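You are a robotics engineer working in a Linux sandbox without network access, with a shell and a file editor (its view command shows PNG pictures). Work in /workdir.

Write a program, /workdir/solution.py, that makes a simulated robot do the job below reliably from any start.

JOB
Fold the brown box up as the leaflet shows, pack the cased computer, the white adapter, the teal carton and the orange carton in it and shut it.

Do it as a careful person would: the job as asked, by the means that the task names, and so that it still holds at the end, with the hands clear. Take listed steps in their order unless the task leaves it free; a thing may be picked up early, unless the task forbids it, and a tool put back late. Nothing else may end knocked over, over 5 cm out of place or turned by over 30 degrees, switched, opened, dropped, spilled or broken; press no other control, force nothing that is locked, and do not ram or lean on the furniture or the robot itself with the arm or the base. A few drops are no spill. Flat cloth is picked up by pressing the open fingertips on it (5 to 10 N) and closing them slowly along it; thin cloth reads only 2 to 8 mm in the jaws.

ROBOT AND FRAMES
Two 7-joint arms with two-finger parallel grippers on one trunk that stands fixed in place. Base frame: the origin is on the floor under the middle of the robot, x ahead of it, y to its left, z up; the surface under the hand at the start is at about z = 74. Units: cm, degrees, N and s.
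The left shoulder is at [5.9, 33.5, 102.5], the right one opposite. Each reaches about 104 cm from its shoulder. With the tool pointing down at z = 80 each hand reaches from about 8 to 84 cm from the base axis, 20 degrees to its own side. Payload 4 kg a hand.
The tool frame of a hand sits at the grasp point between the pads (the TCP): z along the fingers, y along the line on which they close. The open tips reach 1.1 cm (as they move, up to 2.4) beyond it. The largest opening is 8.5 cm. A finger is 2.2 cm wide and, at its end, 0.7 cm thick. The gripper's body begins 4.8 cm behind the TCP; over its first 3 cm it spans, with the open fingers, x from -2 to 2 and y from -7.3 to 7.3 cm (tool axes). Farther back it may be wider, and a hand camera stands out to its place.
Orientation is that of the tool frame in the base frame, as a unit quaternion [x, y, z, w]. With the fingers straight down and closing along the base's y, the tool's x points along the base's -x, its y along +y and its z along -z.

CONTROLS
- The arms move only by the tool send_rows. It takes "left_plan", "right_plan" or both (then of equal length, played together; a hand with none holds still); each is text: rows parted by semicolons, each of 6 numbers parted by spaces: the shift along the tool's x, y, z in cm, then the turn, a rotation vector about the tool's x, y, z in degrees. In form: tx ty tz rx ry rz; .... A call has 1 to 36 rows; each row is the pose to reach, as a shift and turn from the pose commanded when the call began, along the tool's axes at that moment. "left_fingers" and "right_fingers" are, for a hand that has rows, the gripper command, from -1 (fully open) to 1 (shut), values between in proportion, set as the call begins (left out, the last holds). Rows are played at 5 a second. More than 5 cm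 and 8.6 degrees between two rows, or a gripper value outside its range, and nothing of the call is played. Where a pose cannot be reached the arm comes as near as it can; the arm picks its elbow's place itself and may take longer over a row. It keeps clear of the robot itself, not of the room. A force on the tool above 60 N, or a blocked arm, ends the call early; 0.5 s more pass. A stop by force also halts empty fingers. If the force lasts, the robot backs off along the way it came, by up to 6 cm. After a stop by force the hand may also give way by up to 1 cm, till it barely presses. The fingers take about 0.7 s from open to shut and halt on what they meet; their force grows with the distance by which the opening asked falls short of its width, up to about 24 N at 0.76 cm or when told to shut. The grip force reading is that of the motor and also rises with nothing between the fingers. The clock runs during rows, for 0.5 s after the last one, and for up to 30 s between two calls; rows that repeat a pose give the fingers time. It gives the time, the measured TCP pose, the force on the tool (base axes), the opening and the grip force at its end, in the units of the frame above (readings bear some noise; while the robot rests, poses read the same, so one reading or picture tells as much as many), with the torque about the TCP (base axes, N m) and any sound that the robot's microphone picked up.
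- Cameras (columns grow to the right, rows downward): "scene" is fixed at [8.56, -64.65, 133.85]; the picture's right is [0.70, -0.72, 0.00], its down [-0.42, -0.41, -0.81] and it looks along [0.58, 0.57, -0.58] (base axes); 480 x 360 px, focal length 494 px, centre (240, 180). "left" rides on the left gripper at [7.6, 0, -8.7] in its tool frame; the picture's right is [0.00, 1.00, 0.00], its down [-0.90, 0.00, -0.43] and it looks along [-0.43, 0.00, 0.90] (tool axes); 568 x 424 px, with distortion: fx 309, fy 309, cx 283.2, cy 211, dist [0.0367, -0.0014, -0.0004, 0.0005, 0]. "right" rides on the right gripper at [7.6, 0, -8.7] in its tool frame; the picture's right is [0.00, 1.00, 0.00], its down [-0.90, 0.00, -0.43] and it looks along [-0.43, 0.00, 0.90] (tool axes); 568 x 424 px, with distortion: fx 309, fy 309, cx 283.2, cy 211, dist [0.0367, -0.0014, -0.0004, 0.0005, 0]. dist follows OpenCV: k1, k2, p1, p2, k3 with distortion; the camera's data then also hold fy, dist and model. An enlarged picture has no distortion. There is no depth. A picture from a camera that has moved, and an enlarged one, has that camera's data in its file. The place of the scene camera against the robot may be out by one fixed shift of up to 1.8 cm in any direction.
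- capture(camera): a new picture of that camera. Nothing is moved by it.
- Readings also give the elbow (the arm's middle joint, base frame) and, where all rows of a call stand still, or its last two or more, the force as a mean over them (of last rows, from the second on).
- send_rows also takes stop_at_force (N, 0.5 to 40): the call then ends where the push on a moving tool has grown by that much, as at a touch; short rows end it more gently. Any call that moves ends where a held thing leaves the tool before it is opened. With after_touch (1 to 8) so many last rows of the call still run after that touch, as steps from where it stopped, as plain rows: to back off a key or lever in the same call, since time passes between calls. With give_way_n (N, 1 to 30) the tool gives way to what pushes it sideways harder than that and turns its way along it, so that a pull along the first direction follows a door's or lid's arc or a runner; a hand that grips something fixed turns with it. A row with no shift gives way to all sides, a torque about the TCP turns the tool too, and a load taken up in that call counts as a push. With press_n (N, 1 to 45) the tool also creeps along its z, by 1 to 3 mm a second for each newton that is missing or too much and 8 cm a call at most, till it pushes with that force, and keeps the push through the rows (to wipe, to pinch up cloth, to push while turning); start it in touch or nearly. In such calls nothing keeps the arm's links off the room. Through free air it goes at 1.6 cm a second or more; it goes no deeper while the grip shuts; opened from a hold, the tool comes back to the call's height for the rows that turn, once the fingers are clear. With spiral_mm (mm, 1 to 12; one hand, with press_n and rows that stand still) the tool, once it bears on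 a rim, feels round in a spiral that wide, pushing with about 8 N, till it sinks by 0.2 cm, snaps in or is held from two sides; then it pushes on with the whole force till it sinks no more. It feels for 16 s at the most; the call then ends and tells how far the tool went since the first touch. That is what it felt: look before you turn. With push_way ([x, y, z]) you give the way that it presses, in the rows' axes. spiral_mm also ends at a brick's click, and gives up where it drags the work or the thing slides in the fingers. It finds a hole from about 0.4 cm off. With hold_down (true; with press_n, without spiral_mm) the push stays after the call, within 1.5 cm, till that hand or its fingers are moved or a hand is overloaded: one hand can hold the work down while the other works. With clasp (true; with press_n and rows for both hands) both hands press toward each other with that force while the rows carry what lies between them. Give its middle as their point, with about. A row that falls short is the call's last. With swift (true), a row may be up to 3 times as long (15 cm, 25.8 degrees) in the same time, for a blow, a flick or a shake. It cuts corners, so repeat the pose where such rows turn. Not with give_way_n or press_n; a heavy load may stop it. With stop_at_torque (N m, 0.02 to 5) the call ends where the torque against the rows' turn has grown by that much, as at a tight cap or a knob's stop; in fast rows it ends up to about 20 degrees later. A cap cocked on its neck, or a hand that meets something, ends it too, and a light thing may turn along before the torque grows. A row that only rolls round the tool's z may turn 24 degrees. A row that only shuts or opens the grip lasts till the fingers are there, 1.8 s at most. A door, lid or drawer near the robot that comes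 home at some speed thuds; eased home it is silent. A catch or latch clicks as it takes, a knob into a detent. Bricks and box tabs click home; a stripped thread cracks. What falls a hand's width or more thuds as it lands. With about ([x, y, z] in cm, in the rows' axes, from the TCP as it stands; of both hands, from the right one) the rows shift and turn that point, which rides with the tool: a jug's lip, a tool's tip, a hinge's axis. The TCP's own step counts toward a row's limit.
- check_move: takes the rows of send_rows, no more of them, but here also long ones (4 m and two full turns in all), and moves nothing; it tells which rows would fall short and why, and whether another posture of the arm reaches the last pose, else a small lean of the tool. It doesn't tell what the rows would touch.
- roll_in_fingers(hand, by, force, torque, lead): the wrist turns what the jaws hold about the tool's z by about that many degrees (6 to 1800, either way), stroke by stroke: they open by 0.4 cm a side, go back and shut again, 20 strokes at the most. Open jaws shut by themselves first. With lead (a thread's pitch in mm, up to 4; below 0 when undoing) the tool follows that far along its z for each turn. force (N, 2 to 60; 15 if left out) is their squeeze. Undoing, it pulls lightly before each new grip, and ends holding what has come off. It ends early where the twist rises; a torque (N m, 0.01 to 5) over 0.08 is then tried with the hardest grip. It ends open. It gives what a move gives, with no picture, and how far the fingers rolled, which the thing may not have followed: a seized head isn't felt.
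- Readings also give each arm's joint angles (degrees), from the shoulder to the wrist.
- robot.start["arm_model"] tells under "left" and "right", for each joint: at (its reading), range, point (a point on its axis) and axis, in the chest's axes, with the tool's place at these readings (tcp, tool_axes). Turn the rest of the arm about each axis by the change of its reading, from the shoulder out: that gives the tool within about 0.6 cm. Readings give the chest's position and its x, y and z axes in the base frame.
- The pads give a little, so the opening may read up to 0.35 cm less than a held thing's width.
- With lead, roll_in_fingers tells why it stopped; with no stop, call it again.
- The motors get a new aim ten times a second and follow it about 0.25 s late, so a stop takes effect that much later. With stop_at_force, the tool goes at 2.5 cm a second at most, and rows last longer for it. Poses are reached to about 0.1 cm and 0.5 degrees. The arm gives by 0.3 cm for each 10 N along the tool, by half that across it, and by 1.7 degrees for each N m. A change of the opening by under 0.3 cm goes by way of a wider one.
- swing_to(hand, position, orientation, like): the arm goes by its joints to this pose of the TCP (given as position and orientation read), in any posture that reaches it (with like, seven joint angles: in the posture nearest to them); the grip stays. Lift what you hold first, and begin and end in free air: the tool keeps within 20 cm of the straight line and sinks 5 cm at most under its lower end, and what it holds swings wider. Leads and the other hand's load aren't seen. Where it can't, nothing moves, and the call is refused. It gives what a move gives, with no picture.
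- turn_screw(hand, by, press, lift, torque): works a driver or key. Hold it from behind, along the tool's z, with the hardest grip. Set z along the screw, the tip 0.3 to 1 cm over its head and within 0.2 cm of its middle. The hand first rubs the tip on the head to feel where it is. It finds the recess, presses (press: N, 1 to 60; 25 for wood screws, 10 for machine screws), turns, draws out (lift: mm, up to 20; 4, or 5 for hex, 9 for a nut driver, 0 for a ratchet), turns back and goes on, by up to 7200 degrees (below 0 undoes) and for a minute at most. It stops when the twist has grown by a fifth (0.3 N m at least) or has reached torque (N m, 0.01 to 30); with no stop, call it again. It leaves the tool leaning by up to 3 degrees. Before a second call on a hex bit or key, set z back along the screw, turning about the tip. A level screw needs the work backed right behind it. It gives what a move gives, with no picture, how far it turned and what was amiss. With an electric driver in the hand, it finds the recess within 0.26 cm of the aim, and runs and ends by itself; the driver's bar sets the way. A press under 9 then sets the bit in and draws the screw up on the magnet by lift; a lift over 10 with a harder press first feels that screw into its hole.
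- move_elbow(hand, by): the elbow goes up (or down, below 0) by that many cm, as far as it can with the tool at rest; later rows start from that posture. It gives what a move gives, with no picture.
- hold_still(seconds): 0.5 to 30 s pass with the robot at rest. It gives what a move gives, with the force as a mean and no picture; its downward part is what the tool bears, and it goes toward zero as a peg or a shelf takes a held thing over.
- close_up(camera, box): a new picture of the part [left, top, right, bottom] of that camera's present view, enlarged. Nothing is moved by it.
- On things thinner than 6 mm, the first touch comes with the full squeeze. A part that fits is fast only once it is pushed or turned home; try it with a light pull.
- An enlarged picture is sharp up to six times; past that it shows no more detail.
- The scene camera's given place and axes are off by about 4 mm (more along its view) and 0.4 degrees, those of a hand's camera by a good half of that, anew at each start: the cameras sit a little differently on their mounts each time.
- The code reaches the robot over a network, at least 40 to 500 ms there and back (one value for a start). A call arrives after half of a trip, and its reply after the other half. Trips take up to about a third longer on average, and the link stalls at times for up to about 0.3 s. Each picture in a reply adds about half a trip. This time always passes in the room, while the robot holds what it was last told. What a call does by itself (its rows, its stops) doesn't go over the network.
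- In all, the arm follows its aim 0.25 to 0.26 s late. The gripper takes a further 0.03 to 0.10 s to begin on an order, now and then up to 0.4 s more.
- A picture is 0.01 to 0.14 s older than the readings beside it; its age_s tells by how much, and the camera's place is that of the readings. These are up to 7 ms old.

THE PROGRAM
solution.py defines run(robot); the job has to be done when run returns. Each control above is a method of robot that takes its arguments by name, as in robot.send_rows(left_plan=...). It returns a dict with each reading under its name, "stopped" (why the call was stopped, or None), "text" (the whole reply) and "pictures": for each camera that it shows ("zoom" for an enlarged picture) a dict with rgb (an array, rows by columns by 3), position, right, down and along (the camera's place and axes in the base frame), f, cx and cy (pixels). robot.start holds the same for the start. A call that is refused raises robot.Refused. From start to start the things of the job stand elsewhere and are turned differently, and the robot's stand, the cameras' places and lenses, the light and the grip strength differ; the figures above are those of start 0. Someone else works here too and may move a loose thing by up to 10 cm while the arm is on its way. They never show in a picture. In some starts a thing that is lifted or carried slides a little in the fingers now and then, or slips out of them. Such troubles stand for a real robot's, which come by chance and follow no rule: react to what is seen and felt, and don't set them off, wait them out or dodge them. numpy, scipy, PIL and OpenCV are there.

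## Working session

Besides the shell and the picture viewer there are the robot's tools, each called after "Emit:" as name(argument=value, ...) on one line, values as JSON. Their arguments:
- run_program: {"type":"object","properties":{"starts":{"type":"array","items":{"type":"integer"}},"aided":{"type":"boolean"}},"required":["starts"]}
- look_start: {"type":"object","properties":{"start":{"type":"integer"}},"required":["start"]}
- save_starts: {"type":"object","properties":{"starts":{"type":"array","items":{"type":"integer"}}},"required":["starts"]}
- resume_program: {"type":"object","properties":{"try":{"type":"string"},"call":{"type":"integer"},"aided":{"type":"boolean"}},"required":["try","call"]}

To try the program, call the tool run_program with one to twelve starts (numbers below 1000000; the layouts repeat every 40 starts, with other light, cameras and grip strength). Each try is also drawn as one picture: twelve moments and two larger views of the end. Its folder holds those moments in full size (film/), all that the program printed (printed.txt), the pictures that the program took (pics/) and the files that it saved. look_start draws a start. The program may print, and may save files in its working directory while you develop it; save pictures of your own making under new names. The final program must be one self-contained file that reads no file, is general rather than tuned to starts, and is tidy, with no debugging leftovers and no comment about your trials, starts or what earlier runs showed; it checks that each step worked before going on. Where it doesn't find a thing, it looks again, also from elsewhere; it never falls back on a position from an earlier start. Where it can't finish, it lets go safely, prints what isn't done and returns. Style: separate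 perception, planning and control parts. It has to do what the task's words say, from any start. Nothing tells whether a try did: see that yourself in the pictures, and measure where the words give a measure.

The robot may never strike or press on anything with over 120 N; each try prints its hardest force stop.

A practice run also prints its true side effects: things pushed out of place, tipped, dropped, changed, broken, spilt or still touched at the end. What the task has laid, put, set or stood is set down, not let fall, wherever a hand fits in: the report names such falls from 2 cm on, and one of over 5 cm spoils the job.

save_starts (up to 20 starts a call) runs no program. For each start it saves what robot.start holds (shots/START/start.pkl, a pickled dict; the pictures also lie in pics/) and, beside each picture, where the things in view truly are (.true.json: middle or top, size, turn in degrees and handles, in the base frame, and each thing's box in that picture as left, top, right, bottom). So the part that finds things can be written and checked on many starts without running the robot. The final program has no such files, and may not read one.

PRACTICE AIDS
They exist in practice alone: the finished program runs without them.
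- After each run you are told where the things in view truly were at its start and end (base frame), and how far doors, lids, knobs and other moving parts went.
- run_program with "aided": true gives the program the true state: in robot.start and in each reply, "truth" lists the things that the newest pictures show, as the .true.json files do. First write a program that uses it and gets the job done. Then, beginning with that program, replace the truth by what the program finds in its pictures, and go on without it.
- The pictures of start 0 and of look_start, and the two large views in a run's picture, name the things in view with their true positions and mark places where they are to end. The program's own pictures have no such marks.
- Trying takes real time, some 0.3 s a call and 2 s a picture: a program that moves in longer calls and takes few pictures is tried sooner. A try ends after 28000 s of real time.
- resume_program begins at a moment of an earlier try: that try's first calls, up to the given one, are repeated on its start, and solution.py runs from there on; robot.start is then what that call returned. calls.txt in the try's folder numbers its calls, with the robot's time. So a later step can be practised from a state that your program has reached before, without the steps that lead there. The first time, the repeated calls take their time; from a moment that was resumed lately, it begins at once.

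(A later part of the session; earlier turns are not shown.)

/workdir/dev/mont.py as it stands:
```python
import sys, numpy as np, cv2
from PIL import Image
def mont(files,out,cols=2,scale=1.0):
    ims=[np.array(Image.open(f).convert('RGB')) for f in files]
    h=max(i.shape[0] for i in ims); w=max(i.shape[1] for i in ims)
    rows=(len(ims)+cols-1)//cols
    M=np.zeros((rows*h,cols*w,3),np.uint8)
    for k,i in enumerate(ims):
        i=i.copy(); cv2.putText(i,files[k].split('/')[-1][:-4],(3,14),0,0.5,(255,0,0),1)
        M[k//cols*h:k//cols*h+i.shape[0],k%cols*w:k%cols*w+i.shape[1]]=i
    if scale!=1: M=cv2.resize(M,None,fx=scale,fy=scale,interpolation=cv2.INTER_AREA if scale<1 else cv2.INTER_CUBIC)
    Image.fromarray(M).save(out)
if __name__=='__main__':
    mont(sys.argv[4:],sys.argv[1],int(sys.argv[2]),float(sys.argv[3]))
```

```bash
cd /workdir; cat src/e_job.py
```

```text
# ======================================================================================
# The job, step by step
# ======================================================================================

class Flap:
    """A flap that lies flat, as one pad of the open right or left hand works on it.

    Its places are (outward from the crease, up, along the crease), for the end of that pad.
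    """

    def __init__(self, job, hand, crease, outward, length, axes):
        self.rig, self.box, self.hand = job.rig, job.box, hand
        self.crease, self.outward = np.array(crease, float), outward
        self.length, self.axes = length, axes

    def part(self):
        return pad_edge(self.axes, self.outward, OPEN)

    def at(self, out, up, along=0.0):
        point = self.crease + self.outward * out + UP * (up + dip(self.axes)) + np.cross(UP, self.outward) * along
        return self.box.pose(point, self.axes, self.part())

    def go(self, places, **options):
        """Move through these places; gives the force on the hand in the box frame."""
        self.rig.move(self.hand, [self.at(*place) for place in places], OPEN, **options)
        return self.rig.force(self.hand) @ self.box.axes

    def catch(self, force, curve, sink=0.1):
        """Press the pad on the cut edge and bend the flap up along `curve`. True if it came along."""
        edge, out = self.length, self.length - force / 15
        self.rig.approach(self.hand, [self.at(edge + 0.9, 3), self.at(edge + 0.9, 1.2)], OPEN)
        felt = self.go([(edge + 0.9, 0.6), (edge + 0.9, 0.2), (edge + 0.8, -sink), (edge + 0.5, -sink)], rest=0.4)
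        for _ in range(3):
            if felt[2] > 2.5:
                break
            sink += 0.13
            felt = self.go([(edge + 0.5, -sink)], rest=0.4)
        felt = self.go([(edge + 0.1, -sink), ((edge + out) / 2, -sink), (out, -sink)], rest=0.4)
        for _ in range(4):
            push = felt @ self.outward - 0.5 * max(felt[2], 0)
            met = (self.box.local(self.rig.point(self.hand, self.part())) - self.crease) @ self.outward
            if push > 0.85 * force or met < edge - 1.2:
                break
            out -= min((force - push) / 12, 0.8)
            felt = self.go([(out, -sink)], rest=0.4)
        if push < 0.4 * force:       # the pad has come down on the card, or slid over its edge
            self.go([(out, 1.2)])
            self.crease += self.outward * 0.3
            return False
        self.crease += self.outward * np.clip(met + 0.1 - edge, -1.0, 0.6)
        return self.go([(place - 0.1 - (met - out), up) for place, up in curve]) @ self.outward > 2

    def fold_over(self, force, angle, radius, dwell, along):
        """Bend the flap up till a finger gets under it, then hold it well past upright, for it to set."""
        edge = self.length
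        curve = [(edge * cosd(a), edge * sind(a)) for a in range(3, 34, 3)]
        self.go([(edge + 0.9, 7)])
        for _ in range(6):
            caught = self.catch(force, curve)
            self.go([curve[-1], (edge + 0.9, curve[-1][1])])
            if caught:
                break
        else:
            return False
        self.go([(edge + 0.9, 0.3), (edge + 0.5, 0.1)]
                + [(edge * cosd(a) - 0.45, max(0.1, edge * sind(a) - 1.0)) for a in (10, 20, 28, 36, 44, 52, 60)])
        over = [(*flap_arc(radius, a), along * min(1, (a - 60) / 40)) for a in [*range(70, angle, 10), angle]]
        held = np.linalg.norm(self.go(over, rest=0.4)) > 2
        if held:
            self.go(over[-1:], rest=dwell)
        self.go([(*flap_arc(radius + 0.2, a), along) for a in (125, 100)] + [(1, edge + 0.5, along), (1.5, 8, along)])
        return held


def patch(xs, ys, zs):
    return np.array([(x, y, z) for x in xs for y in ys for z in zs], float)


class Job:
    def __init__(self, robot):
        self.rig = Rig(robot)
        self.mat = None
        self.box = None
        self.shape = FLAT
        self.places = {}             # where each thing was last seen
        self.carrier = None          # the hand that has a thing in it
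        self.fallen = set()          # things that have slipped and not been set down since
        self.pin = None              # the point of the box that the left hand last held down

    # ---- looking ---------------------------------------------------------------------

    def overview(self, first=False):
        """Find the mat and the blank from high up; gives the views that show them."""
        rig = self.rig
        for x, y in ((42, -5), (50, -5), (44, 8), (48, -9)):
            poses = {hand: camera_at(ROOM, (x, y + offset, 52), hand_axes(0, 35, 180))
                     for hand, offset in (('left', 17), ('right', -17))}
            if first:
                for hand in HANDS:
                    rig.swing(hand, poses[hand])
            rig.play({hand: [poses[hand]] * 3 for hand in HANDS}, dict.fromkeys(HANDS, 0))
            views = [rig.look(hand) for hand in HANDS]
            self.mat = self.mat or find_mat(views)
            rough = search_box(views, FLAT)
            self.box = rough and fit_box(views, rough, FLAT)
            if self.mat and self.box:
                return views
        raise Trouble('the blank was not found')

    def view_box(self, y, x=2, opening=0):
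        """A view straight down from the right hand's camera, which stands over this point of the box."""
        self.rig.move('right', camera_at(self.box, (x, y, 31), hand_axes(180, 25, 0)), opening, rest=0.4)
        return self.rig.look('right')

    def measure(self, y, shape=None, opening=0):
        """Look where the box is now; gives the view. A box that is held down can't have gone far."""
        self.shape = shape or self.shape
        pin = self.pin if 'left' in self.rig.holding else None
        for x, further in ((2, 0), (6, 3), (-1, 1)):
            view = self.view_box(y + further, x, opening)
            box = fit_box([view], self.box, self.shape, pin) if pin else follow_box(view, self.box, self.shape)
            if box is None and pin is None:
                rough = search_box([view], self.shape, self.box)
                box = rough and fit_box([view], rough, self.shape)
            if box:
                self.box = box
                return view
        if pin is None:
            raise Trouble('the box was lost from sight')
        return view

    def measure_front(self):
        """Look where the tray is with the left hand's camera, from over the front wall."""
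        for x, y in ((2, -8), (5, -12), (-1, -10)):
            self.rig.move('left', camera_at(self.box, (x, y, 27), hand_axes(180, 25, 0)), OPEN, rest=0.4)
            box = follow_box(self.rig.look('left'), self.box, self.shape)
            if box:
                self.box = box
                return
        raise Trouble('the tray was lost from sight')

    def survey(self, items):
        """Find these things on the table with the left hand's camera; gives those not found."""
        mat, best = self.mat, dict.fromkeys(items, Sighting(None, 0.0))
        for x, y in ((4, 16), (13, 8), (-2, 24)):
            eye = (mat.near + x, max(mat.left - y, 0), 48)
            self.rig.move('left', camera_at(ROOM, eye, hand_axes(0, 35, 180)), OPEN, rest=0.4)
            view = self.rig.look('left')
            for item in items:
                if best[item].score < 0.58:
                    seen = find_item(view, item, (mat.near - 3, mat.far + 10),
                                     (self.box.origin[1] - 10, mat.left + 3))
                    best[item] = max(best[item], seen, key=lambda sighting: sighting.score)
            if min(sighting.score for sighting in best.values()) >= 0.58:
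                break
        self.rig.move('left', PARKED)
        self.rig.unwind('left')
        self.places.update({item: best[item].frame for item in items if best[item].score > 0.35})
        return [item for item in items if best[item].score <= 0.35]

    def find_near(self, view, item, point, radius, floor):
        seen = find_item(view, item, point[0] + np.array([-radius, radius]),
                         point[1] + np.array([-radius, radius]), floor)
        return seen.frame if seen.score > 0.45 else None

    def park(self, hand, box=None):
        """Take a hand out of the other one's way; the right one waits behind the tray."""
        here = self.rig.aim[hand]
        clear = raised(here, max(0, TABLE + 14 - here[0][2]))
        away = PARKED if hand == 'left' else camera_at(box or self.box, (2, 10, 35), hand_axes(180, 25, 0))
        if np.linalg.norm(away[0] - here[0]) > 1:
            self.rig.move(hand, [clear, away])
        self.rig.unwind(hand)

    # ---- the blank -------------------------------------------------------------------

    def drag(self, goal):
        """One stroke of dragging the blank toward `goal`, under a fingertip of each hand."""
        rig = self.rig
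        spots = {'left': (0, -14, CARD), 'right': (-7.5, 23, CARD)}
        axes = {'left': hand_axes(0, 20, 120), 'right': hand_axes(0, 18, 200)}

        def finger(hand, frame):
            return ROOM.pose(resting(frame.world(spots[hand]) - ROOM.origin, axes[hand]), axes[hand])

        rig.play({hand: [raised(finger(hand, self.box), 6)] for hand in HANDS}, dict.fromkeys(HANDS, 0))
        for hand in HANDS:
            rig.press(hand, finger(hand, self.box), 15)
        push = {hand: rig.aim[hand][0] - finger(hand, self.box)[0] for hand in HANDS}
        rig.play({hand: [(finger(hand, frame)[0] + push[hand], axes[hand]) for frame in drag_stroke(self.box, goal)]
                  for hand in HANDS})
        for hand in HANDS:
            rig.lift(hand, 6)

    def line_up(self):
        """Bring the blank to where it is folded."""
        self.overview(first=True)
        self.survey(ITEMS)
        goal = folding_place(self.mat, self.places)
        for stroke in range(10):
            self.drag(goal)
            views = self.overview()
            left = self.box.offset_to(goal)
            if max(np.hypot(*left[:2]) / 1.2, abs(left[2]) / 2.5) < max(1, stroke / 4):
                return self.calibrate(views)
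        raise Trouble('the blank could not be lined up')

    def calibrate(self, views):
        """Views of the flat blank from several sides tell how the cameras really sit on the hands."""
        views = views + [self.view_box(7, 4)]
        turned = leaned_to_reach(self.box, 'right', (4, 13, 18), hand_axes(90, 8, -90))
        self.rig.move('right', camera_at(self.box, (4, 21, 30), turned), rest=0.4)
        views.append(self.rig.look('right'))
        self.box = fit_box(views, self.box, FLAT, calibrate=True) or self.box

    def hold(self, x, y, force, toward=-90):
        """The left hand holds the box down at this point, leaning out of the right hand's way."""
        axes = leaned_to_reach(self.box, 'left', (x, y, CARD), hand_axes(toward, 32, toward))
        self.rig.move('left', self.box.pose((x, y, 10), axes), 0)
        self.rig.press('left', self.box.pose(resting((x, y, CARD), axes), axes), force)
        self.pin = (x, y, 0)

    def fold_sides(self):
        """Fold both side walls up, while the left hand holds the floor down."""
        self.hold(0, -1.5, 27)
        self.measure(9)
        for side in (1, -1):
            for _ in range(3):
                axes = hand_axes(90, 5, 90 - 90 * side)
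                self.rig.move('right', self.box.pose((11.5 * side, 6, 8), axes), OPEN)
                flap = Flap(self, 'right', (HALF_X * side, 0.5, 0), X * side, WALL, axes)
                held = flap.fold_over(12, 146, 3.0, 13, 3 * side)
                view = self.measure(9, SIDES_UP)
                if held and card_share(view, self.box, patch([13.3 * side], range(-6, 7), [CARD])) < 0.5:
                    break
            else:
                raise Trouble('a side would not stay up')
        self.rig.lift('left', 8)

    def fold_ear(self, side, end):
        box = self.box

        def at(angle, height=1.5, clear=0.0):
            (x, y), heading = ear_push(side, end, angle)
            axes = leaned_to_reach(box, 'right', (12 * side, 10 * end, 2), hand_axes(heading))
            return box.pose((x + side * clear, y, height + dip(axes)), axes)

        self.rig.approach('right', at(-15, 6.5, 1.1), 0)
        self.rig.move('right', [at(-15, 4, 1.1), at(-15, 1.5, 1.1)]
                      + [at(angle) for angle in (-15, *range(0, 91, 8), *np.linspace(105, 148, 5))], rest=3)
        self.rig.move('right', [at(123), at(98, 4), at(98, 6.5)])

    def right_side_up(self, side):
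        """Push a side upright again, as folding its ears has pulled it outward."""
        axes = leaned_to_reach(self.box, 'right', (12.5 * side, 3, 2.8), hand_axes(90))
        path = ([(13.4, 6.5)] * 2 + [(13.4, 2.8), (12, 2.8), (11, 2.8)] + [(10.1, 2.8)] * 5
                + [(11, 2.8), (12.5, 3), (12.5, 6.5)])
        self.rig.move('right', [self.box.pose((x * side, 3, z), axes) for x, z in path])

    def fold_ears(self):
        """Fold the ears at both ends of both sides inward."""
        self.hold(0, -14, 18)
        self.measure(3)
        for side in (-1, 1):
            ends = (1, -1)
            for _ in range(3):
                for end in ends:
                    self.fold_ear(side, end)
                self.right_side_up(side)
                view = self.measure(3)
                ends = [end for end in (1, -1) if card_share(view, self.box, patch(
                    [10.1 * side], np.linspace(9.5, 11, 6) * end, (2.2, 2.6, 3.0))) > 0.6]
                if not ends:
                    break
            else:
                raise Trouble('an ear would not stay in')
        self.rig.lift('left', 8)

    def raise_front(self):
        """The left hand gets a finger under the front wall and stands it up against the ears."""
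        rig, box = self.rig, self.box
        axes = hand_axes(90, 30, 90)
        rig.move('right', box.pose((0, 2, 10), axes), 0)
        rig.press('right', box.pose(resting((0, 2, CARD), axes), axes), 25)
        for _ in range(3):
            flap = Flap(self, 'left', (0, -HALF_Y, 0), -Y, 8.8,
                        leaned_to_reach(box, 'left', (0, -9.5, 3.5), hand_axes(180, 5, -90), 0))
            flap.go([(9.7, 7)])
            flap.catch(9, [(8.78, 0.3), (8.75, 0.7), (8.65, 1.3), (8.45, 2), (8.15, 2.6), (7.75, 3.2),
                           (7.2, 3.8), (6.5, 4.3)], sink=0)
            flap.go([(6.5, 4.3), (9.7, 4.3)])
            flap.axes = hand_axes(180, 27, -90)
            rig.approach('left', [flap.at(9.7, 3), flap.at(9.7, 2)])
            flap.go([(9.4, 0.3), (8.3, 0.3), (7.9, 1.2), (7.3, 2), (6.4, 2.4), (5.4, 1.5), (4.6, 0.5), (4.2, 0.5)],
                    step=0.6)
            arc = [flap_arc(*place) for place in ((3.9, 20), (3.7, 35), (3.5, 50), (3.4, 65), (3.3, 80), (3.3, 92))]
            held = flap.go(arc, step=0.5, rest=3)[1] < -1.5
            flap.go([(2, 3.6), (5, 4), (9, 6), (9, 10)])
            if held:
< truncated lines 302-460 >
...- to_flap - 0.1, 0.5, 1.5)
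        rig.move('right', [raised(lid_chord(box, to_flap + 0.1, a, 0), grip)
                           for a in (*range(96, 29, -4), *range(28, 0, -3))])
        return 0.1 < rig.opening('right') < 0.7

    def fold_back(self):
        """Crease the back wall and the lid's flap; the left hand ends holding the lid flat."""
        rig = self.rig
        self.park('left')
        self.survey(ITEMS)
        self.move_tray(lid_place(self.mat, self.places))
        self.hold_tray()
        for _ in range(6):
            self.measure(12)
            if self.grip_lid_flap() and self.swing_back_wall():
                break
            rig.grip('right', 5)
            rig.move('right', [lid_chord(self.box, 24, 40, 40), lid_chord(self.box, 26, 40, 20)], OPEN)
        else:
            raise Trouble("the lid's flap could not be folded")
        rig.lift('left', 10)
        self.hold(0, 15, 27)
        rig.grip('right', 5)
        rig.lift('right', 8)

    def fold_wings(self):
        """Fold the lid's wings far enough that they stay inside the side walls."""
        self.measure(17, FLAP_UP)
        for side, shape in ((-1, ONE_WING_UP), (1, WINGS_UP)):
            for _ in range(3):
                axes = hand_axes(90, 5, 90 - 90 * side)
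                self.rig.move('right', self.box.pose((11.5 * side, 22, 8), axes), OPEN)
                flap = Flap(self, 'right', (LID_HALF_X * side, 19.5, 0), X * side, WING, axes)
                held = flap.fold_over(15, 174, 2.4, 6, 2.8 * side)
                view = self.measure(17, shape)
                if held and card_share(view, self.box, patch([11.9 * side], range(16, 24), [CARD])) < 0.5:
                    break
            else:
                raise Trouble('a wing would not stay up')

    def raise_lid(self):
        """Swing the lid up by its near wing, which keeps it straight, so that the back wall's crease sets."""
        rig = self.rig
        hinge, axes = np.array([0, HALF_Y, CARD / 2]), hand_axes(-90, 46, 90)

        def at(angle, back=0.0):
            swing = turn(X, angle)
            point = np.array([LID_HALF_X - 0.1, 18.5, 1.2]) - axes[:, 2] * back
            return self.box.pose(hinge + swing @ (point - hinge), swing @ axes)

        for _ in range(3):
            rig.approach('right', [self.box.pose((7, 26, 12), hand_axes(180, 20, 90)), at(0, 7)], 5.5)
            rig.move('right', at(0), rest=0.2)
            if 0.1 < rig.grip('right', 0) < 0.7:
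                break
            rig.move('right', [at(0), at(0, 7), self.box.pose((7, 26, 12), hand_axes(180, 20, 90))], 5.5)
            self.measure(17)
        else:
            raise Trouble("the lid's wing is not between the fingers")
        rig.lift('left', 10)
        self.hold_tray()
        angles = range(0, 89, 4)
        with suppress(FellShort):
            rig.move('right', [at(angle) for angle in angles])
        rig.move('right', rig.aim['right'], rest=5)
        top = min(angles, key=lambda angle: np.linalg.norm(at(angle)[0] - rig.aim['right'][0]))
        if top < 60 or rig.opening('right') < 0.1:
            raise Trouble('the lid did not come up')
        rig.move('right', [at(angle) for angle in np.linspace(top, top / 2, 8)])
        rig.grip('right', 3.5)
        rig.move('right', at(top / 2, 7))
        rig.move('right', self.box.pose((17, 17, 20), hand_axes(-120, 10, 90)), 0)
        rig.lift('left', 10)
        rig.move('left', self.box.pose((0, -15, 14), hand_axes(180, 20, -60)))
        self.shape = LID_UP

    # ---- packing ---------------------------------------------------------------------

    def floor_under(self, item):
        return CARD if in_tray(self.box, self.places[item]) else 0.0

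    def obstacles(self, item):
        others = [Obstacle(place, cuboid(other.size)) for other, place in self.places.items() if other != item]
        return others + tray_walls(self.box)

    def grasp_for(self, hand, item, for_tray):
        return best_grasp(hand, item, self.places[item], self.floor_under(item), self.obstacles(item),
                          self.mat, for_tray)

    def fit_for_tray(self, item):
        """Whether the right hand can take the thing, as it lies, straight into the tray."""
        grasp = self.grasp_for('right', item, True)
        return grasp is not None and grasp.cost < 20 and self.places[item].origin[1] < 12

    def fetching_hand(self, item):
        """The hand that gets at the thing more easily. The right one keeps out of the left one's corner."""
        if self.floor_under(item):
            return 'right'
        grasps = {hand: self.grasp_for(hand, item, False)
                  for hand in (HANDS if self.places[item].origin[1] < 12 else ['left'])}
        return min(grasps, key=lambda hand: grasps[hand].cost if grasps[hand] else np.inf)

    def pick(self, hand, item, for_tray):
        """Look from just above the thing till two looks agree, then grip and lift it."""
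        rig = self.rig
        height = 7.0
        for _ in range(8):
            grasp = self.grasp_for(hand, item, for_tray)
            if grasp is None or (for_tray and grasp.cost > 45):
                return None
            while gap_to(hand_balls(raised(grasp.pose, height), OPEN), self.obstacles(item)) < 0.3:
                height += 0.5
            far = np.linalg.norm((grasp.pose[0] - rig.aim[hand][0])[:2]) > 12
            rig.approach(hand, [raised(grasp.pose, 12)] * int(far) + [raised(grasp.pose, height)], OPEN)
            before = self.places[item]
            seen = self.find_near(rig.look(hand), item, before.origin, 12, self.floor_under(item))
            if seen is None:
                return None
            self.places[item] = seen
            change = before.offset_to(seen)
            steady = np.hypot(*change[:2]) < 0.5 and abs(wrap(change[2], 180)) < 7
            if steady and height < 7:
                break
            height = 3.5 if np.hypot(*change[:2]) < 3 else 7.0
        else:
            return None
        pose = (grasp.pose[0] + (*change[:2], 0), turn(UP, wrap(change[2], 180)) @ grasp.pose[1])
        rig.move(hand, raised(pose, height), grasp.opening, rest=0.2)
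        if rig.move(hand, pose, touch=7, rest=0.2) and abs(rig.grip(hand, 0) + 0.15 - grasp.width) < 0.8:
            self.carrier = hand
            return pose
        rig.grip(hand, grasp.opening)
        rig.lift(hand, 10)
        return None

    def set_down(self, hand, pose, carry):
        """Carry the thing over to `pose` and lower it till it stands. False if it met something else."""
        rig = self.rig
        here = rig.aim[hand]
        rig.move(hand, [raised(here, max(0, pose[0][2] + carry - here[0][2])), raised(pose, carry)],
                 rest=0.4, step=2.5, carrying=True)
        rig.trim(hand)
        width = rig.opening(hand)
        if width < 2:
            raise Slipped('the fingers are empty')
        touched = not rig.move(hand, raised(pose, -0.6), touch=4, carrying=True)
        if touched and rig.pose(hand)[0][2] > pose[0][2] + 1.5:
            return False
        rig.grip(hand, min(OPEN, width + 0.9))
        self.carrier = None
        rig.lift(hand, 8)
        return True

    def set_aside(self, hand, item, pose):
        """Stand the thing, which was gripped at `pose`, on the spot that both hands reach."""
        shift = handover_spot(self.box, self.obstacles(item)) - self.places[item].origin
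        target = (pose[0] + shift - UP * self.floor_under(item), pose[1])
        if not self.set_down(hand, target, 5.4 if self.floor_under(item) or hand == 'right' else 4.0):
            raise Trouble(f'there is no room to stand the {item.name}')
        self.places[item] = self.places[item].moved((*shift[:2], 0))

    def into_tray(self, item):
        """One try at taking a thing from where it was last seen to its place in the tray."""
        if not self.fit_for_tray(item):
            hand = self.fetching_hand(item)
            self.park('left' if hand == 'right' else 'right')
            pose = self.pick(hand, item, False)
            if pose is None:
                return
            self.set_aside(hand, item, pose)
        self.park('left')
        pose = self.pick('right', item, True)
        if pose is None:
            return
        spot = Frame(*self.box.world((*item.spot, 0))[:2], self.box.yaw)
        target = grasp_pose(spot, CARD, self.box.axes @ hand_axes(item.heading), item.size[item.across])
        near = self.floor_under(item) and misplacement(self.box, item, self.places[item]) < 1.5
        if self.set_down('right', target, 1.5 if near else 5.1):
            self.fallen.discard(item)
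        else:
            self.set_aside('right', item, pose)

    def check_tray(self, items):
        """Look into the tray; gives those of the things that are not in their places."""
        self.park('right')
        view = self.measure(2, opening=OPEN)
        amiss = []
        for item in items:
            seen = self.find_near(view, item, self.box.origin, 9, CARD)
            if seen and in_tray(self.box, seen):
                self.places[item] = seen
            if not seen or misplacement(self.box, item, seen) > 1.0 or item in self.fallen:
                amiss.append(item)
        return amiss

    def pack(self):
        """Put the things in one by one, till a look into the tray shows each in its place."""
        self.move_tray(folding_place(self.mat, self.places))
        self.park('left')
        waiting = self.check_tray(ITEMS)
        for _ in range(4 * len(ITEMS)):
            if not waiting:
                return
            item = waiting[0]
            loose = [thing for thing in waiting if thing not in self.places or not self.floor_under(thing)]
            self.park('right')
            if loose and item in self.survey(loose):
                raise Trouble(f'the {item.name} was not found')
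            try:
                self.into_tray(item)
            except Slipped:
                self.rig.grip(self.carrier, OPEN)
                self.carrier = None
                self.fallen.add(item)
            self.park('left')
            waiting = self.check_tray(ITEMS)
        raise Trouble(f'the {waiting[0].name} could not be packed')

    # ---- shutting --------------------------------------------------------------------

    def tuck_lid(self):
        """The right hand brings the lid down while the left one bends its flap in behind the front wall."""
        rig, box = self.rig, self.box
        front = leaned_to_reach(box, 'left', (0, -7, 2), hand_axes(180, 25, -90), 0)
        stop = leaned_to_reach(box, 'left', (0, -7, 2), hand_axes(180, 45, -90), 0)

        def left(y, z, axes=front):
            return box.pose((0, y, z), axes, tip_edge(axes, Y))

        rig.approach('left', [left(-10, 9, stop), left(-9, 6.5, stop)], 0)
        if not rig.move('left', left(-9, 3.3, stop), touch=6):
            rig.lift('left', 12)
            return False
        rig.move('left', left(-7.8, 3.3, stop), rest=0.2)
        rig.approach('right', [box.pose((8, 29, 9), hand_axes(180, 45, 90)), astride_hinge(box, 43, 23)], OPEN)
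        rig.move('right', [astride_hinge(box, *place) for place in ((43, 0.5), (35, 0.3), (29, 0.2), (23, 0.2))],
                 step=1.5, rest=0.4)
        rig.approach('left', [left(-11, 4, stop), left(-11, 10), left(*tuck_point(23, 50, 1.2))])
        for lid, flap in ((23, 60), (23, 80), (23, 95), (23, 108), (23, 108), (19, 108), (15, 108), (12, 106)):
            for hand in HANDS:
                rig.trim(hand)
            rig.play({'left': [left(*tuck_point(lid, flap))] * 3, 'right': [astride_hinge(box, lid)]}, step=0.4)
        rig.move('right', astride_hinge(box, 8), step=0.2, rest=0.2)
        rig.move('left', [left(-7, 5.4), left(-8.5, 6), left(-10, 8)], step=0.6)
        rig.move('left', box.pose((0, -20, 16), front))
        rig.trim('right')
        home = rig.move('right', astride_hinge(box, 1), step=0.2, touch=12)
        if home:
            rig.move('right', astride_hinge(box, -2), step=0.2, rest=5)
        rig.move('right', [astride_hinge(box, 6, 0.6), astride_hinge(box, 20, 4), astride_hinge(box, 30, 19)], step=2)
        return home

    def lid_is_down(self):
        """Seen from behind, a lid that has sprung up hides the mat beyond the front wall."""
        self.rig.move('right', [self.box.pose((4, 27, 16), hand_axes(150, 30, 90)),
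                                camera_at(self.box, (0, 24, 26), hand_axes(90, 15, 90))], rest=3)
        view = self.rig.look('right')
        self.box = fit_box([view], self.box, SHUT) or self.box
        above = card_share(view, self.box, patch((-8, -7, -6, 6, 7, 8), [-6.4], (5.8, 6.1)))
        top = card_share(view, self.box, patch((-8, -7, -6, 6, 7, 8), range(-5, 6), [4.3]))
        return above < 0.3 and top > 0.6

    def shut(self):
        """Tuck the lid in, till it is seen to stay down."""
        self.move_tray(closing_place(self.mat))
        self.rig.move('right', [self.box.pose((17, 12, 21), hand_axes(180, 10, 90)),
                                self.box.pose((16, 27, 18), hand_axes(180, 35, 90))], 0)
        for _ in range(4):
            home = self.tuck_lid()
            if self.lid_is_down() and home:
                return
            self.rig.move('right', self.box.pose((8, 29, 16), hand_axes(180, 35, 90)))
            self.measure_front()
        raise Trouble('the lid would not stay shut')

    def let_go(self):
        """Set down whatever is carried, release the box and take both hands up and away."""
        rig = self.rig

        def release(hand):
            rig.holding.discard(hand)
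            rig.trim(hand)
            if hand == self.carrier:
                rig.move(hand, raised(rig.aim[hand], TABLE + 1 - rig.point(hand)[2]), touch=4)
            rig.grip(hand, min(OPEN, rig.opening(hand) + 1.5))

        for action in (release, lambda hand: rig.lift(hand, 20)):
            for hand in ('right', 'left'):
                try:
                    action(hand)
                except Trouble as trouble:
                    print(f'The {hand} hand could not be taken clear: {trouble}')


def run(robot):
    job = Job(robot)
    steps = [('line up the blank', job.line_up), ('fold the sides', job.fold_sides),
             ('fold the ears', job.fold_ears), ('raise the front wall', job.raise_front),
             ('lock the front wall', job.lock_front), ('fold the back wall and the flap', job.fold_back),
             ('fold the wings', job.fold_wings), ('raise the lid', job.raise_lid),
             ('pack the four things', job.pack), ('shut the lid', job.shut)]
    for index, (_, step) in enumerate(steps):
        try:
            step()
        except (Trouble, ValueError, cv2.error) as trouble:
            print(f'Stopped: {trouble}. Not done: {", ".join(name for name, _ in steps[index:])}.')
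            break
    else:
        print('The box is folded, packed and shut.')
    job.let_go()
```

```bash
cd /workdir; sed -n 298,465p src/e_job.py
```

```text
            arc = [flap_arc(*place) for place in ((3.9, 20), (3.7, 35), (3.5, 50), (3.4, 65), (3.3, 80), (3.3, 92))]
            held = flap.go(arc, step=0.5, rest=3)[1] < -1.5
            flap.go([(2, 3.6), (5, 4), (9, 6), (9, 10)])
            if held:
                return rig.lift('right', 8)
        raise Trouble('the front wall would not come up')

    def clamp_side(self):
        """The right hand holds the light tray in place by its near side."""
        axes = hand_axes(90, 25, 90)
        self.rig.approach('right', self.box.pose((10.1, -0.5, 7), axes), 3.5)
        self.rig.move('right', [self.box.pose((x, -0.5, 1.3), axes) for x in (10.1, HALF_X)])
        if not 0.1 < self.rig.grip('right', 0) < 0.7:
            raise Trouble('the side of the tray is not between the fingers')
        self.rig.holding.add('right')

    def crease_front(self):
        """Press just beyond the top of the front wall till it lies on the ears, so that the crease there sets."""
        rig, box = self.rig, self.box
        axes = leaned_to_reach(box, 'left', (0, -4, 2), hand_axes(180), 0)

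        def at(y, z):
            return box.pose((2, y, z + dip(axes)), axes)

        rig.approach('left', [at(-16, 11)] * 3 + [at(-16, 5)], 0)
        rig.move('left', [at(-11.5, 4.9), at(-9.5, 5.7), at(-8.2, 6.1)], step=1)
        rig.move('left', [at(-7.2, 6), at(-6.5, 5.6), at(-6.1, 5)], step=0.3)
        for y, z in ((-6.2, 4.2), (-6.3, 3.8), (-6.5, 3.4), (-6.9, 3.1)):
            rig.move('left', at(y, z), step=0.2, rest=0.6)
            if rig.point('left')[2] - TABLE - dip(axes) < 4.95:
                break
        rig.move('left', rig.aim['left'], rest=2)
        rig.move('left', [at(-6.4, 5.5), at(-9, 6.5), at(-13, 6.5)], step=1.5)

    def roll_front(self):
        """Take the inner wall by its end over the ears and down, without leaning on the ears."""
        box = self.box

        def at(y, z, lean):
            axes = leaned_to_reach(box, 'left', (0, -4, 2), hand_axes(180, lean, -90), 0)
            return box.pose((2, y, z + dip(axes)), axes, tip_edge(axes, -Y))

        self.rig.approach('left', at(-13, 6.2, 45), 0)
        self.rig.move('left', [at(-9.3, 6.4, 45), at(-7.2, 6.6, 45)], step=1)
        for place in ((-5.5, 6.1, 40), (-4.8, 5.2, 35), (-4.9, 4.2, 28), (-5, 3, 20)):
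            self.rig.move('left', at(*place), step=0.4)
        self.rig.move('left', at(-5.3, 1.9, 12), step=0.4, rest=2)
        self.rig.move('left', [at(-4.4, 3.5, 12), at(-4.6, 5.5, 20), at(-6, 8, 30), at(-13, 10, 45)])

    def pinch_front(self):
        """Stand the front wall up with one pad and squeeze the inner wall to it with the other.

        Toward the end the hand leans out, so that the inner pad lifts the tabs over the floor.
        """
        rig, box = self.rig, self.box

        def at(y, z, lean, opening):
            axes = leaned_to_reach(box, 'left', (0, -7, 2), hand_axes(180, lean, -90), 0)
            return box.pose((1, y, z + dip(axes)), axes, pad_edge(axes, -Y, max(opening, 1)))

        rig.approach('left', [at(-15, 9, 45, 4.5), at(-15, 2.6, 45, 4.5)], 4.5)
        rig.move('left', at(-7.55, 2.5, 45, 4.5), step=1)
        for opening, z, lean in ((4.5, 2.3, 29), (4.1, 2, 18), (3.6, 1.5, 9), (3.2, 0.7, 0), (2.4, 0.6, 0),
                                 (1.7, 0.6, 3), (1, 0.6, 8), (0, 0.6, 13)):
            rig.move('left', at(-7.55, z, lean, opening), opening, rest=0.2)
        rig.move('left', rig.aim['left'], rest=1)
        rig.move('left', at(-7.55, 0.6, 0, 0), rest=2)
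        for opening in (0.9, 1.25, 1.6, 3, 5.5):
            rig.grip('left', opening)
        rig.lift('left', 9)

    def seat_front(self):
        """Press on top of the doubled wall, which drives its tabs into the slots."""
        axes = leaned_to_reach(self.box, 'left', (0, -7, 4.4), hand_axes(180), 0)

        def at(z):
            return self.box.pose((0, -6.95, z + dip(axes)), axes)

        self.rig.approach('left', [at(9)] * 3 + [at(5.5)], 0)
        for z in (4.2, 3.8):
            self.rig.move('left', at(z), rest=0.4)
        seated = self.rig.force('left')[2] > 3 and self.rig.point('left')[2] - TABLE - dip(axes) < 4.8
        self.rig.move('left', [at(5), at(9)])
        return seated

    def front_stands(self):
        """Whether the front wall stays upright by itself."""
        self.rig.move('left', self.box.pose((0, -24, 14), hand_axes(180, 20, -60)))
        view = self.measure(3, FRONT_UP)
        self.park('right')
        return card_share(view, self.box, patch(range(-7, 8), (-10.5, -11), [0])) < 0.3

    def lock_front(self):
        """Fold the inner wall over the ears till its tabs are in the floor's slots."""
        rig = self.rig
        self.measure(9, FRONT_UP)
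        for attempt in range(4):
            self.clamp_side()
            if attempt == 0:
                self.crease_front()
                self.roll_front()
            self.pinch_front()
            rig.holding.discard('right')
            rig.grip('right', 3)
            rig.lift('right', 8)
            if self.front_stands() and self.seat_front():
                self.shape = TRAY_MADE
                return
        raise Trouble('the front wall would not lock')

    # ---- the back wall, the flap and the wings ---------------------------------------

    def move_tray(self, goal):
        """The left hand slides the tray to `goal` by its front wall."""
        rig = self.rig
        for _ in range(4):
            rightmost = min(self.box, goal, key=lambda frame: frame.origin[1])
            self.park('right', rightmost)
            self.measure_front()
            box = self.box
            if np.hypot(*box.offset_to(goal)[:2]) < 2 and abs(box.offset_to(goal)[2]) < 4:
                return
            axes = leaned_to_reach(rightmost, 'left', (0, -7, 2), hand_axes(180), 0)

            def at(frame, z):
                return frame.pose((1, -7.05, z + dip(axes)), axes)

            rig.approach('left', [at(box, 12), at(box, 6)], 2.5)
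            if rig.move('left', at(box, 2.4), touch=6) and 0.6 < rig.grip('left', 0.3) < 1.4:
                self.box = goal
                way = [box.moved(box.offset_to(goal) * share) for share in np.linspace(0, 1, 16)]
                rig.move('left', [at(frame, 2.4) for frame in way], rest=0.4)
            rig.grip('left', 2.5)
            rig.lift('left', 10)
        raise Trouble('the tray could not be moved')

    def hold_tray(self):
        self.hold(-3.6, 2, 24, toward=-105)

    def grip_lid_flap(self):
        """Lift the lid by its cut edge, slip a finger under it and shut the hand on the lid's flap."""
        rig, edge = self.rig, LID + FLAP
        flap = Flap(self, 'right', (0, HALF_Y + WALL, 0), Y, edge, hand_axes(180, 5, 90))
        flap.go([(edge + 0.9, 7)])
        if not flap.catch(7.5, [((edge + a / 150) * cosd(a), edge * sind(a)) for a in range(2, 29, 2)], sink=0.05):
            return False
        under = ((0.35, 30, 12), (0.35, 32, 20), (0.35, 34, 28), (0.4, 36, 36), (0.5, 38, 44), (0.8, 41, 47))
        rig.move('right', [self.box.pose(flap.crease + (edge - depth) * np.array([0, cosd(a), sind(a)]),
                                         hand_axes(180, lean, 90), flap.part()) for depth, a, lean in under])
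        rig.move('right', lid_chord(self.box, 18.3, 46, 40), 5, rest=0.2)
        return 0.1 < rig.grip('right', 0) < 0.7

    def swing_back_wall(self):
        """Pull back wall and lid straight, stand them up, and lay them down with the flap kept upright."""
        rig, box, to_flap = self.rig, self.box, WALL + LID
        for radius in np.arange(18.45, 20.5, 0.15):
            rig.move('right', lid_chord(box, radius, 46, 44), rest=0.4)
            if rig.force('right') @ box.axes @ (0, cosd(46), sind(46)) < -5:
                break
        else:
            return False
        rig.move('right', [lid_chord(box, radius, a, 90 - a) for a in range(50, 103, 4)], rest=1)
        grip = np.clip(radius - to_flap - 0.1, 0.5, 1.5)
        rig.move('right', [raised(lid_chord(box, to_flap + 0.1, a, 0), grip)
                           for a in (*range(96, 29, -4), *range(28, 0, -3))])
        return 0.1 < rig.opening('right') < 0.7

    def fold_back(self):
```

```bash
cd /workdir; cat runs/070_start106/printed.txt; wc -l runs/070_start106/calls.txt; head -20 runs/070_start106/calls.txt | cut -c1-220; ls runs/070_start106/pics | wc -l; ls runs/070_start106/pics | grep png; ls runs/070_start106/film
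```

```text
Stopped: the lid's flap could not be folded. Not done: fold the back wall and the flap, fold the wings, raise the lid, pack the four things, shut the lid.
283 runs/070_start106/calls.txt
1 10.3 s swing_to
2 20.2 s swing_to
3 21.3 s send_rows
4 21.4 s capture
5 21.4 s capture
6 23.4 s send_rows
7 23.4 s capture
8 29.7 s send_rows
9 33.2 s send_rows
10 35.7 s send_rows
11 37.7 s send_rows
12 38.8 s send_rows
13 40.0 s send_rows
14 41.1 s send_rows
15 43.6 s send_rows
16 45.6 s send_rows
17 46.7 s send_rows
18 47.9 s send_rows
19 49.0 s send_rows
20 50.1 s send_rows
78
000_left.png
000_right.png
000_scene.png
006_left.png
007_right.png
009_left.png
033_left.png
034_right.png
036_right.png
039_right.png
050_right.png
072_right.png
092_right.png
102_right.png
114_right.png
125_right.png
150_right.png
199_right.png
207_left.png
211_left.png
221_left.png
230_right.png
232_right.png
234_right.png
246_right.png
248_right.png
250_right.png
262_right.png
264_right.png
266_right.png
277_right.png
279_right.png
281_right.png
293_right.png
295_right.png
297_right.png
309_right.png
311_right.png
313_right.png
00_0s.png
01_36s.png
02_60s.png
03_85s.png
04_109s.png
05_139s.png
06_183s.png
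07_237s.png
08_296s.png
09_371s.png
10_466s.png
11_547s.png
```

View /workdir/runs/070_start106/film.png

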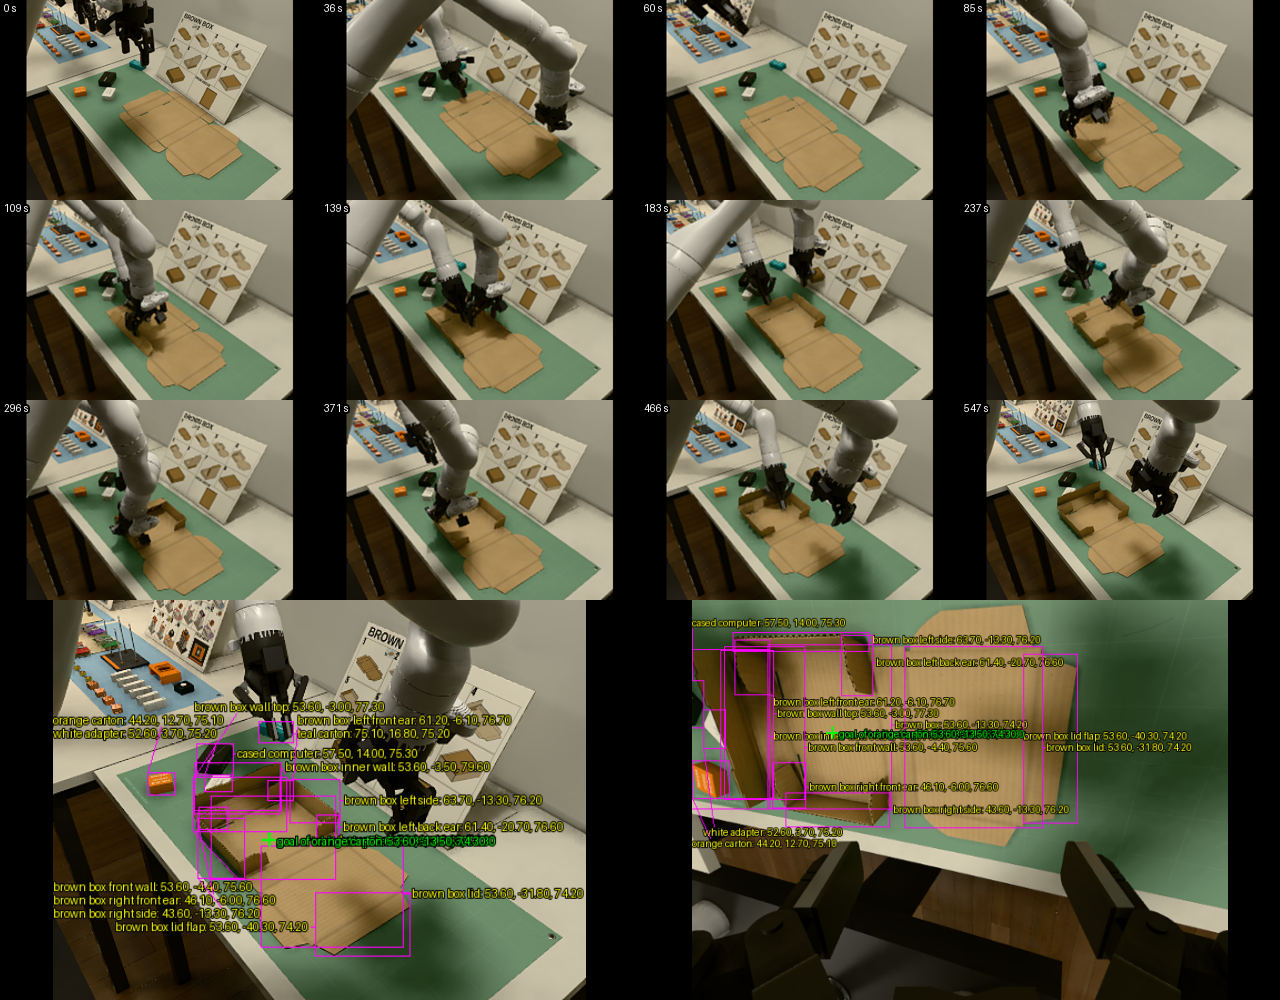

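```bash
cd /workdir; P=runs/070_start106/pics; python3 dev/mont.py /tmp/m.png 3 0.9 $P/125_right.png $P/150_right.png $P/199_right.png $P/207_left.png $P/211_left.png $P/221_left.png $P/230_right.png $P/232_right.png $P/234_right.png; sed -n 108,215p runs/070_start106/calls.txt | tr '\n' ';' | cut -c1-3000
```

```text
108 252.2 s send_rows;109 253.4 s send_rows;110 254.5 s send_rows;111 256.8 s send_rows;112 257.9 s send_rows;113 259.6 s send_rows;114 263.8 s send_rows;115 270.0 s send_rows;116 271.4 s send_rows;117 273.2 s send_rows;118 276.8 s send_rows;119 276.8 s capture;120 281.2 s send_rows;121 282.4 s send_rows;122 283.9 s send_rows;123 287.2 s send_rows;124 289.8 s send_rows;125 292.3 s send_rows;126 294.4 s send_rows;127 296.2 s send_rows;128 298.9 s send_rows;129 300.9 s send_rows;130 303.1 s send_rows;131 305.0 s send_rows;132 306.6 s send_rows;133 307.9 s send_rows;134 309.0 s send_rows;135 310.3 s send_rows;136 313.4 s send_rows;137 315.9 s send_rows;138 318.2 s send_rows;139 320.4 s send_rows;140 321.7 s send_rows;141 322.9 s send_rows;142 324.4 s send_rows;143 326.1 s send_rows;144 327.6 s send_rows;145 329.1 s send_rows;146 330.0 s send_rows;147 331.0 s send_rows;148 331.9 s send_rows;149 332.9 s send_rows;150 334.6 s send_rows;151 337.6 s send_rows;152 345.1 s send_rows;153 351.1 s send_rows;154 357.0 s send_rows;155 362.9 s send_rows;156 364.3 s send_rows;157 366.2 s send_rows;158 367.7 s send_rows;159 369.5 s send_rows;160 371.1 s send_rows;161 374.6 s send_rows;162 374.7 s capture;163 376.8 s send_rows;164 379.5 s send_rows;165 380.6 s send_rows;166 381.8 s send_rows;167 383.4 s send_rows;168 386.9 s send_rows;169 389.2 s send_rows;170 389.3 s capture;171 395.7 s send_rows;172 399.7 s send_rows;173 399.8 s capture;174 402.7 s send_rows;175 404.7 s send_rows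;176 406.2 s send_rows;177 410.4 s send_rows;178 412.6 s send_rows;179 414.3 s send_rows;180 415.8 s send_rows;181 417.6 s send_rows;182 417.6 s capture;183 421.3 s send_rows;184 423.1 s send_rows;185 425.0 s send_rows;186 426.2 s send_rows;187 427.3 s send_rows;188 428.5 s send_rows;189 429.6 s send_rows;190 431.0 s send_rows;191 431.0 s capture;192 432.5 s send_rows;193 432.6 s capture;194 434.1 s send_rows;195 434.1 s capture;196 435.6 s send_rows;197 437.0 s send_rows;198 438.7 s send_rows;199 440.3 s send_rows;200 441.4 s send_rows;201 442.6 s send_rows;202 443.3 s send_rows;203 444.9 s send_rows;204 447.0 s send_rows;205 449.3 s send_rows;206 449.3 s capture;207 450.8 s send_rows;208 450.9 s capture;209 452.4 s send_rows;210 452.4 s capture;211 454.1 s send_rows;212 455.5 s send_rows;213 457.2 s send_rows;214 458.8 s send_rows;215 459.9 s send_rows;
```

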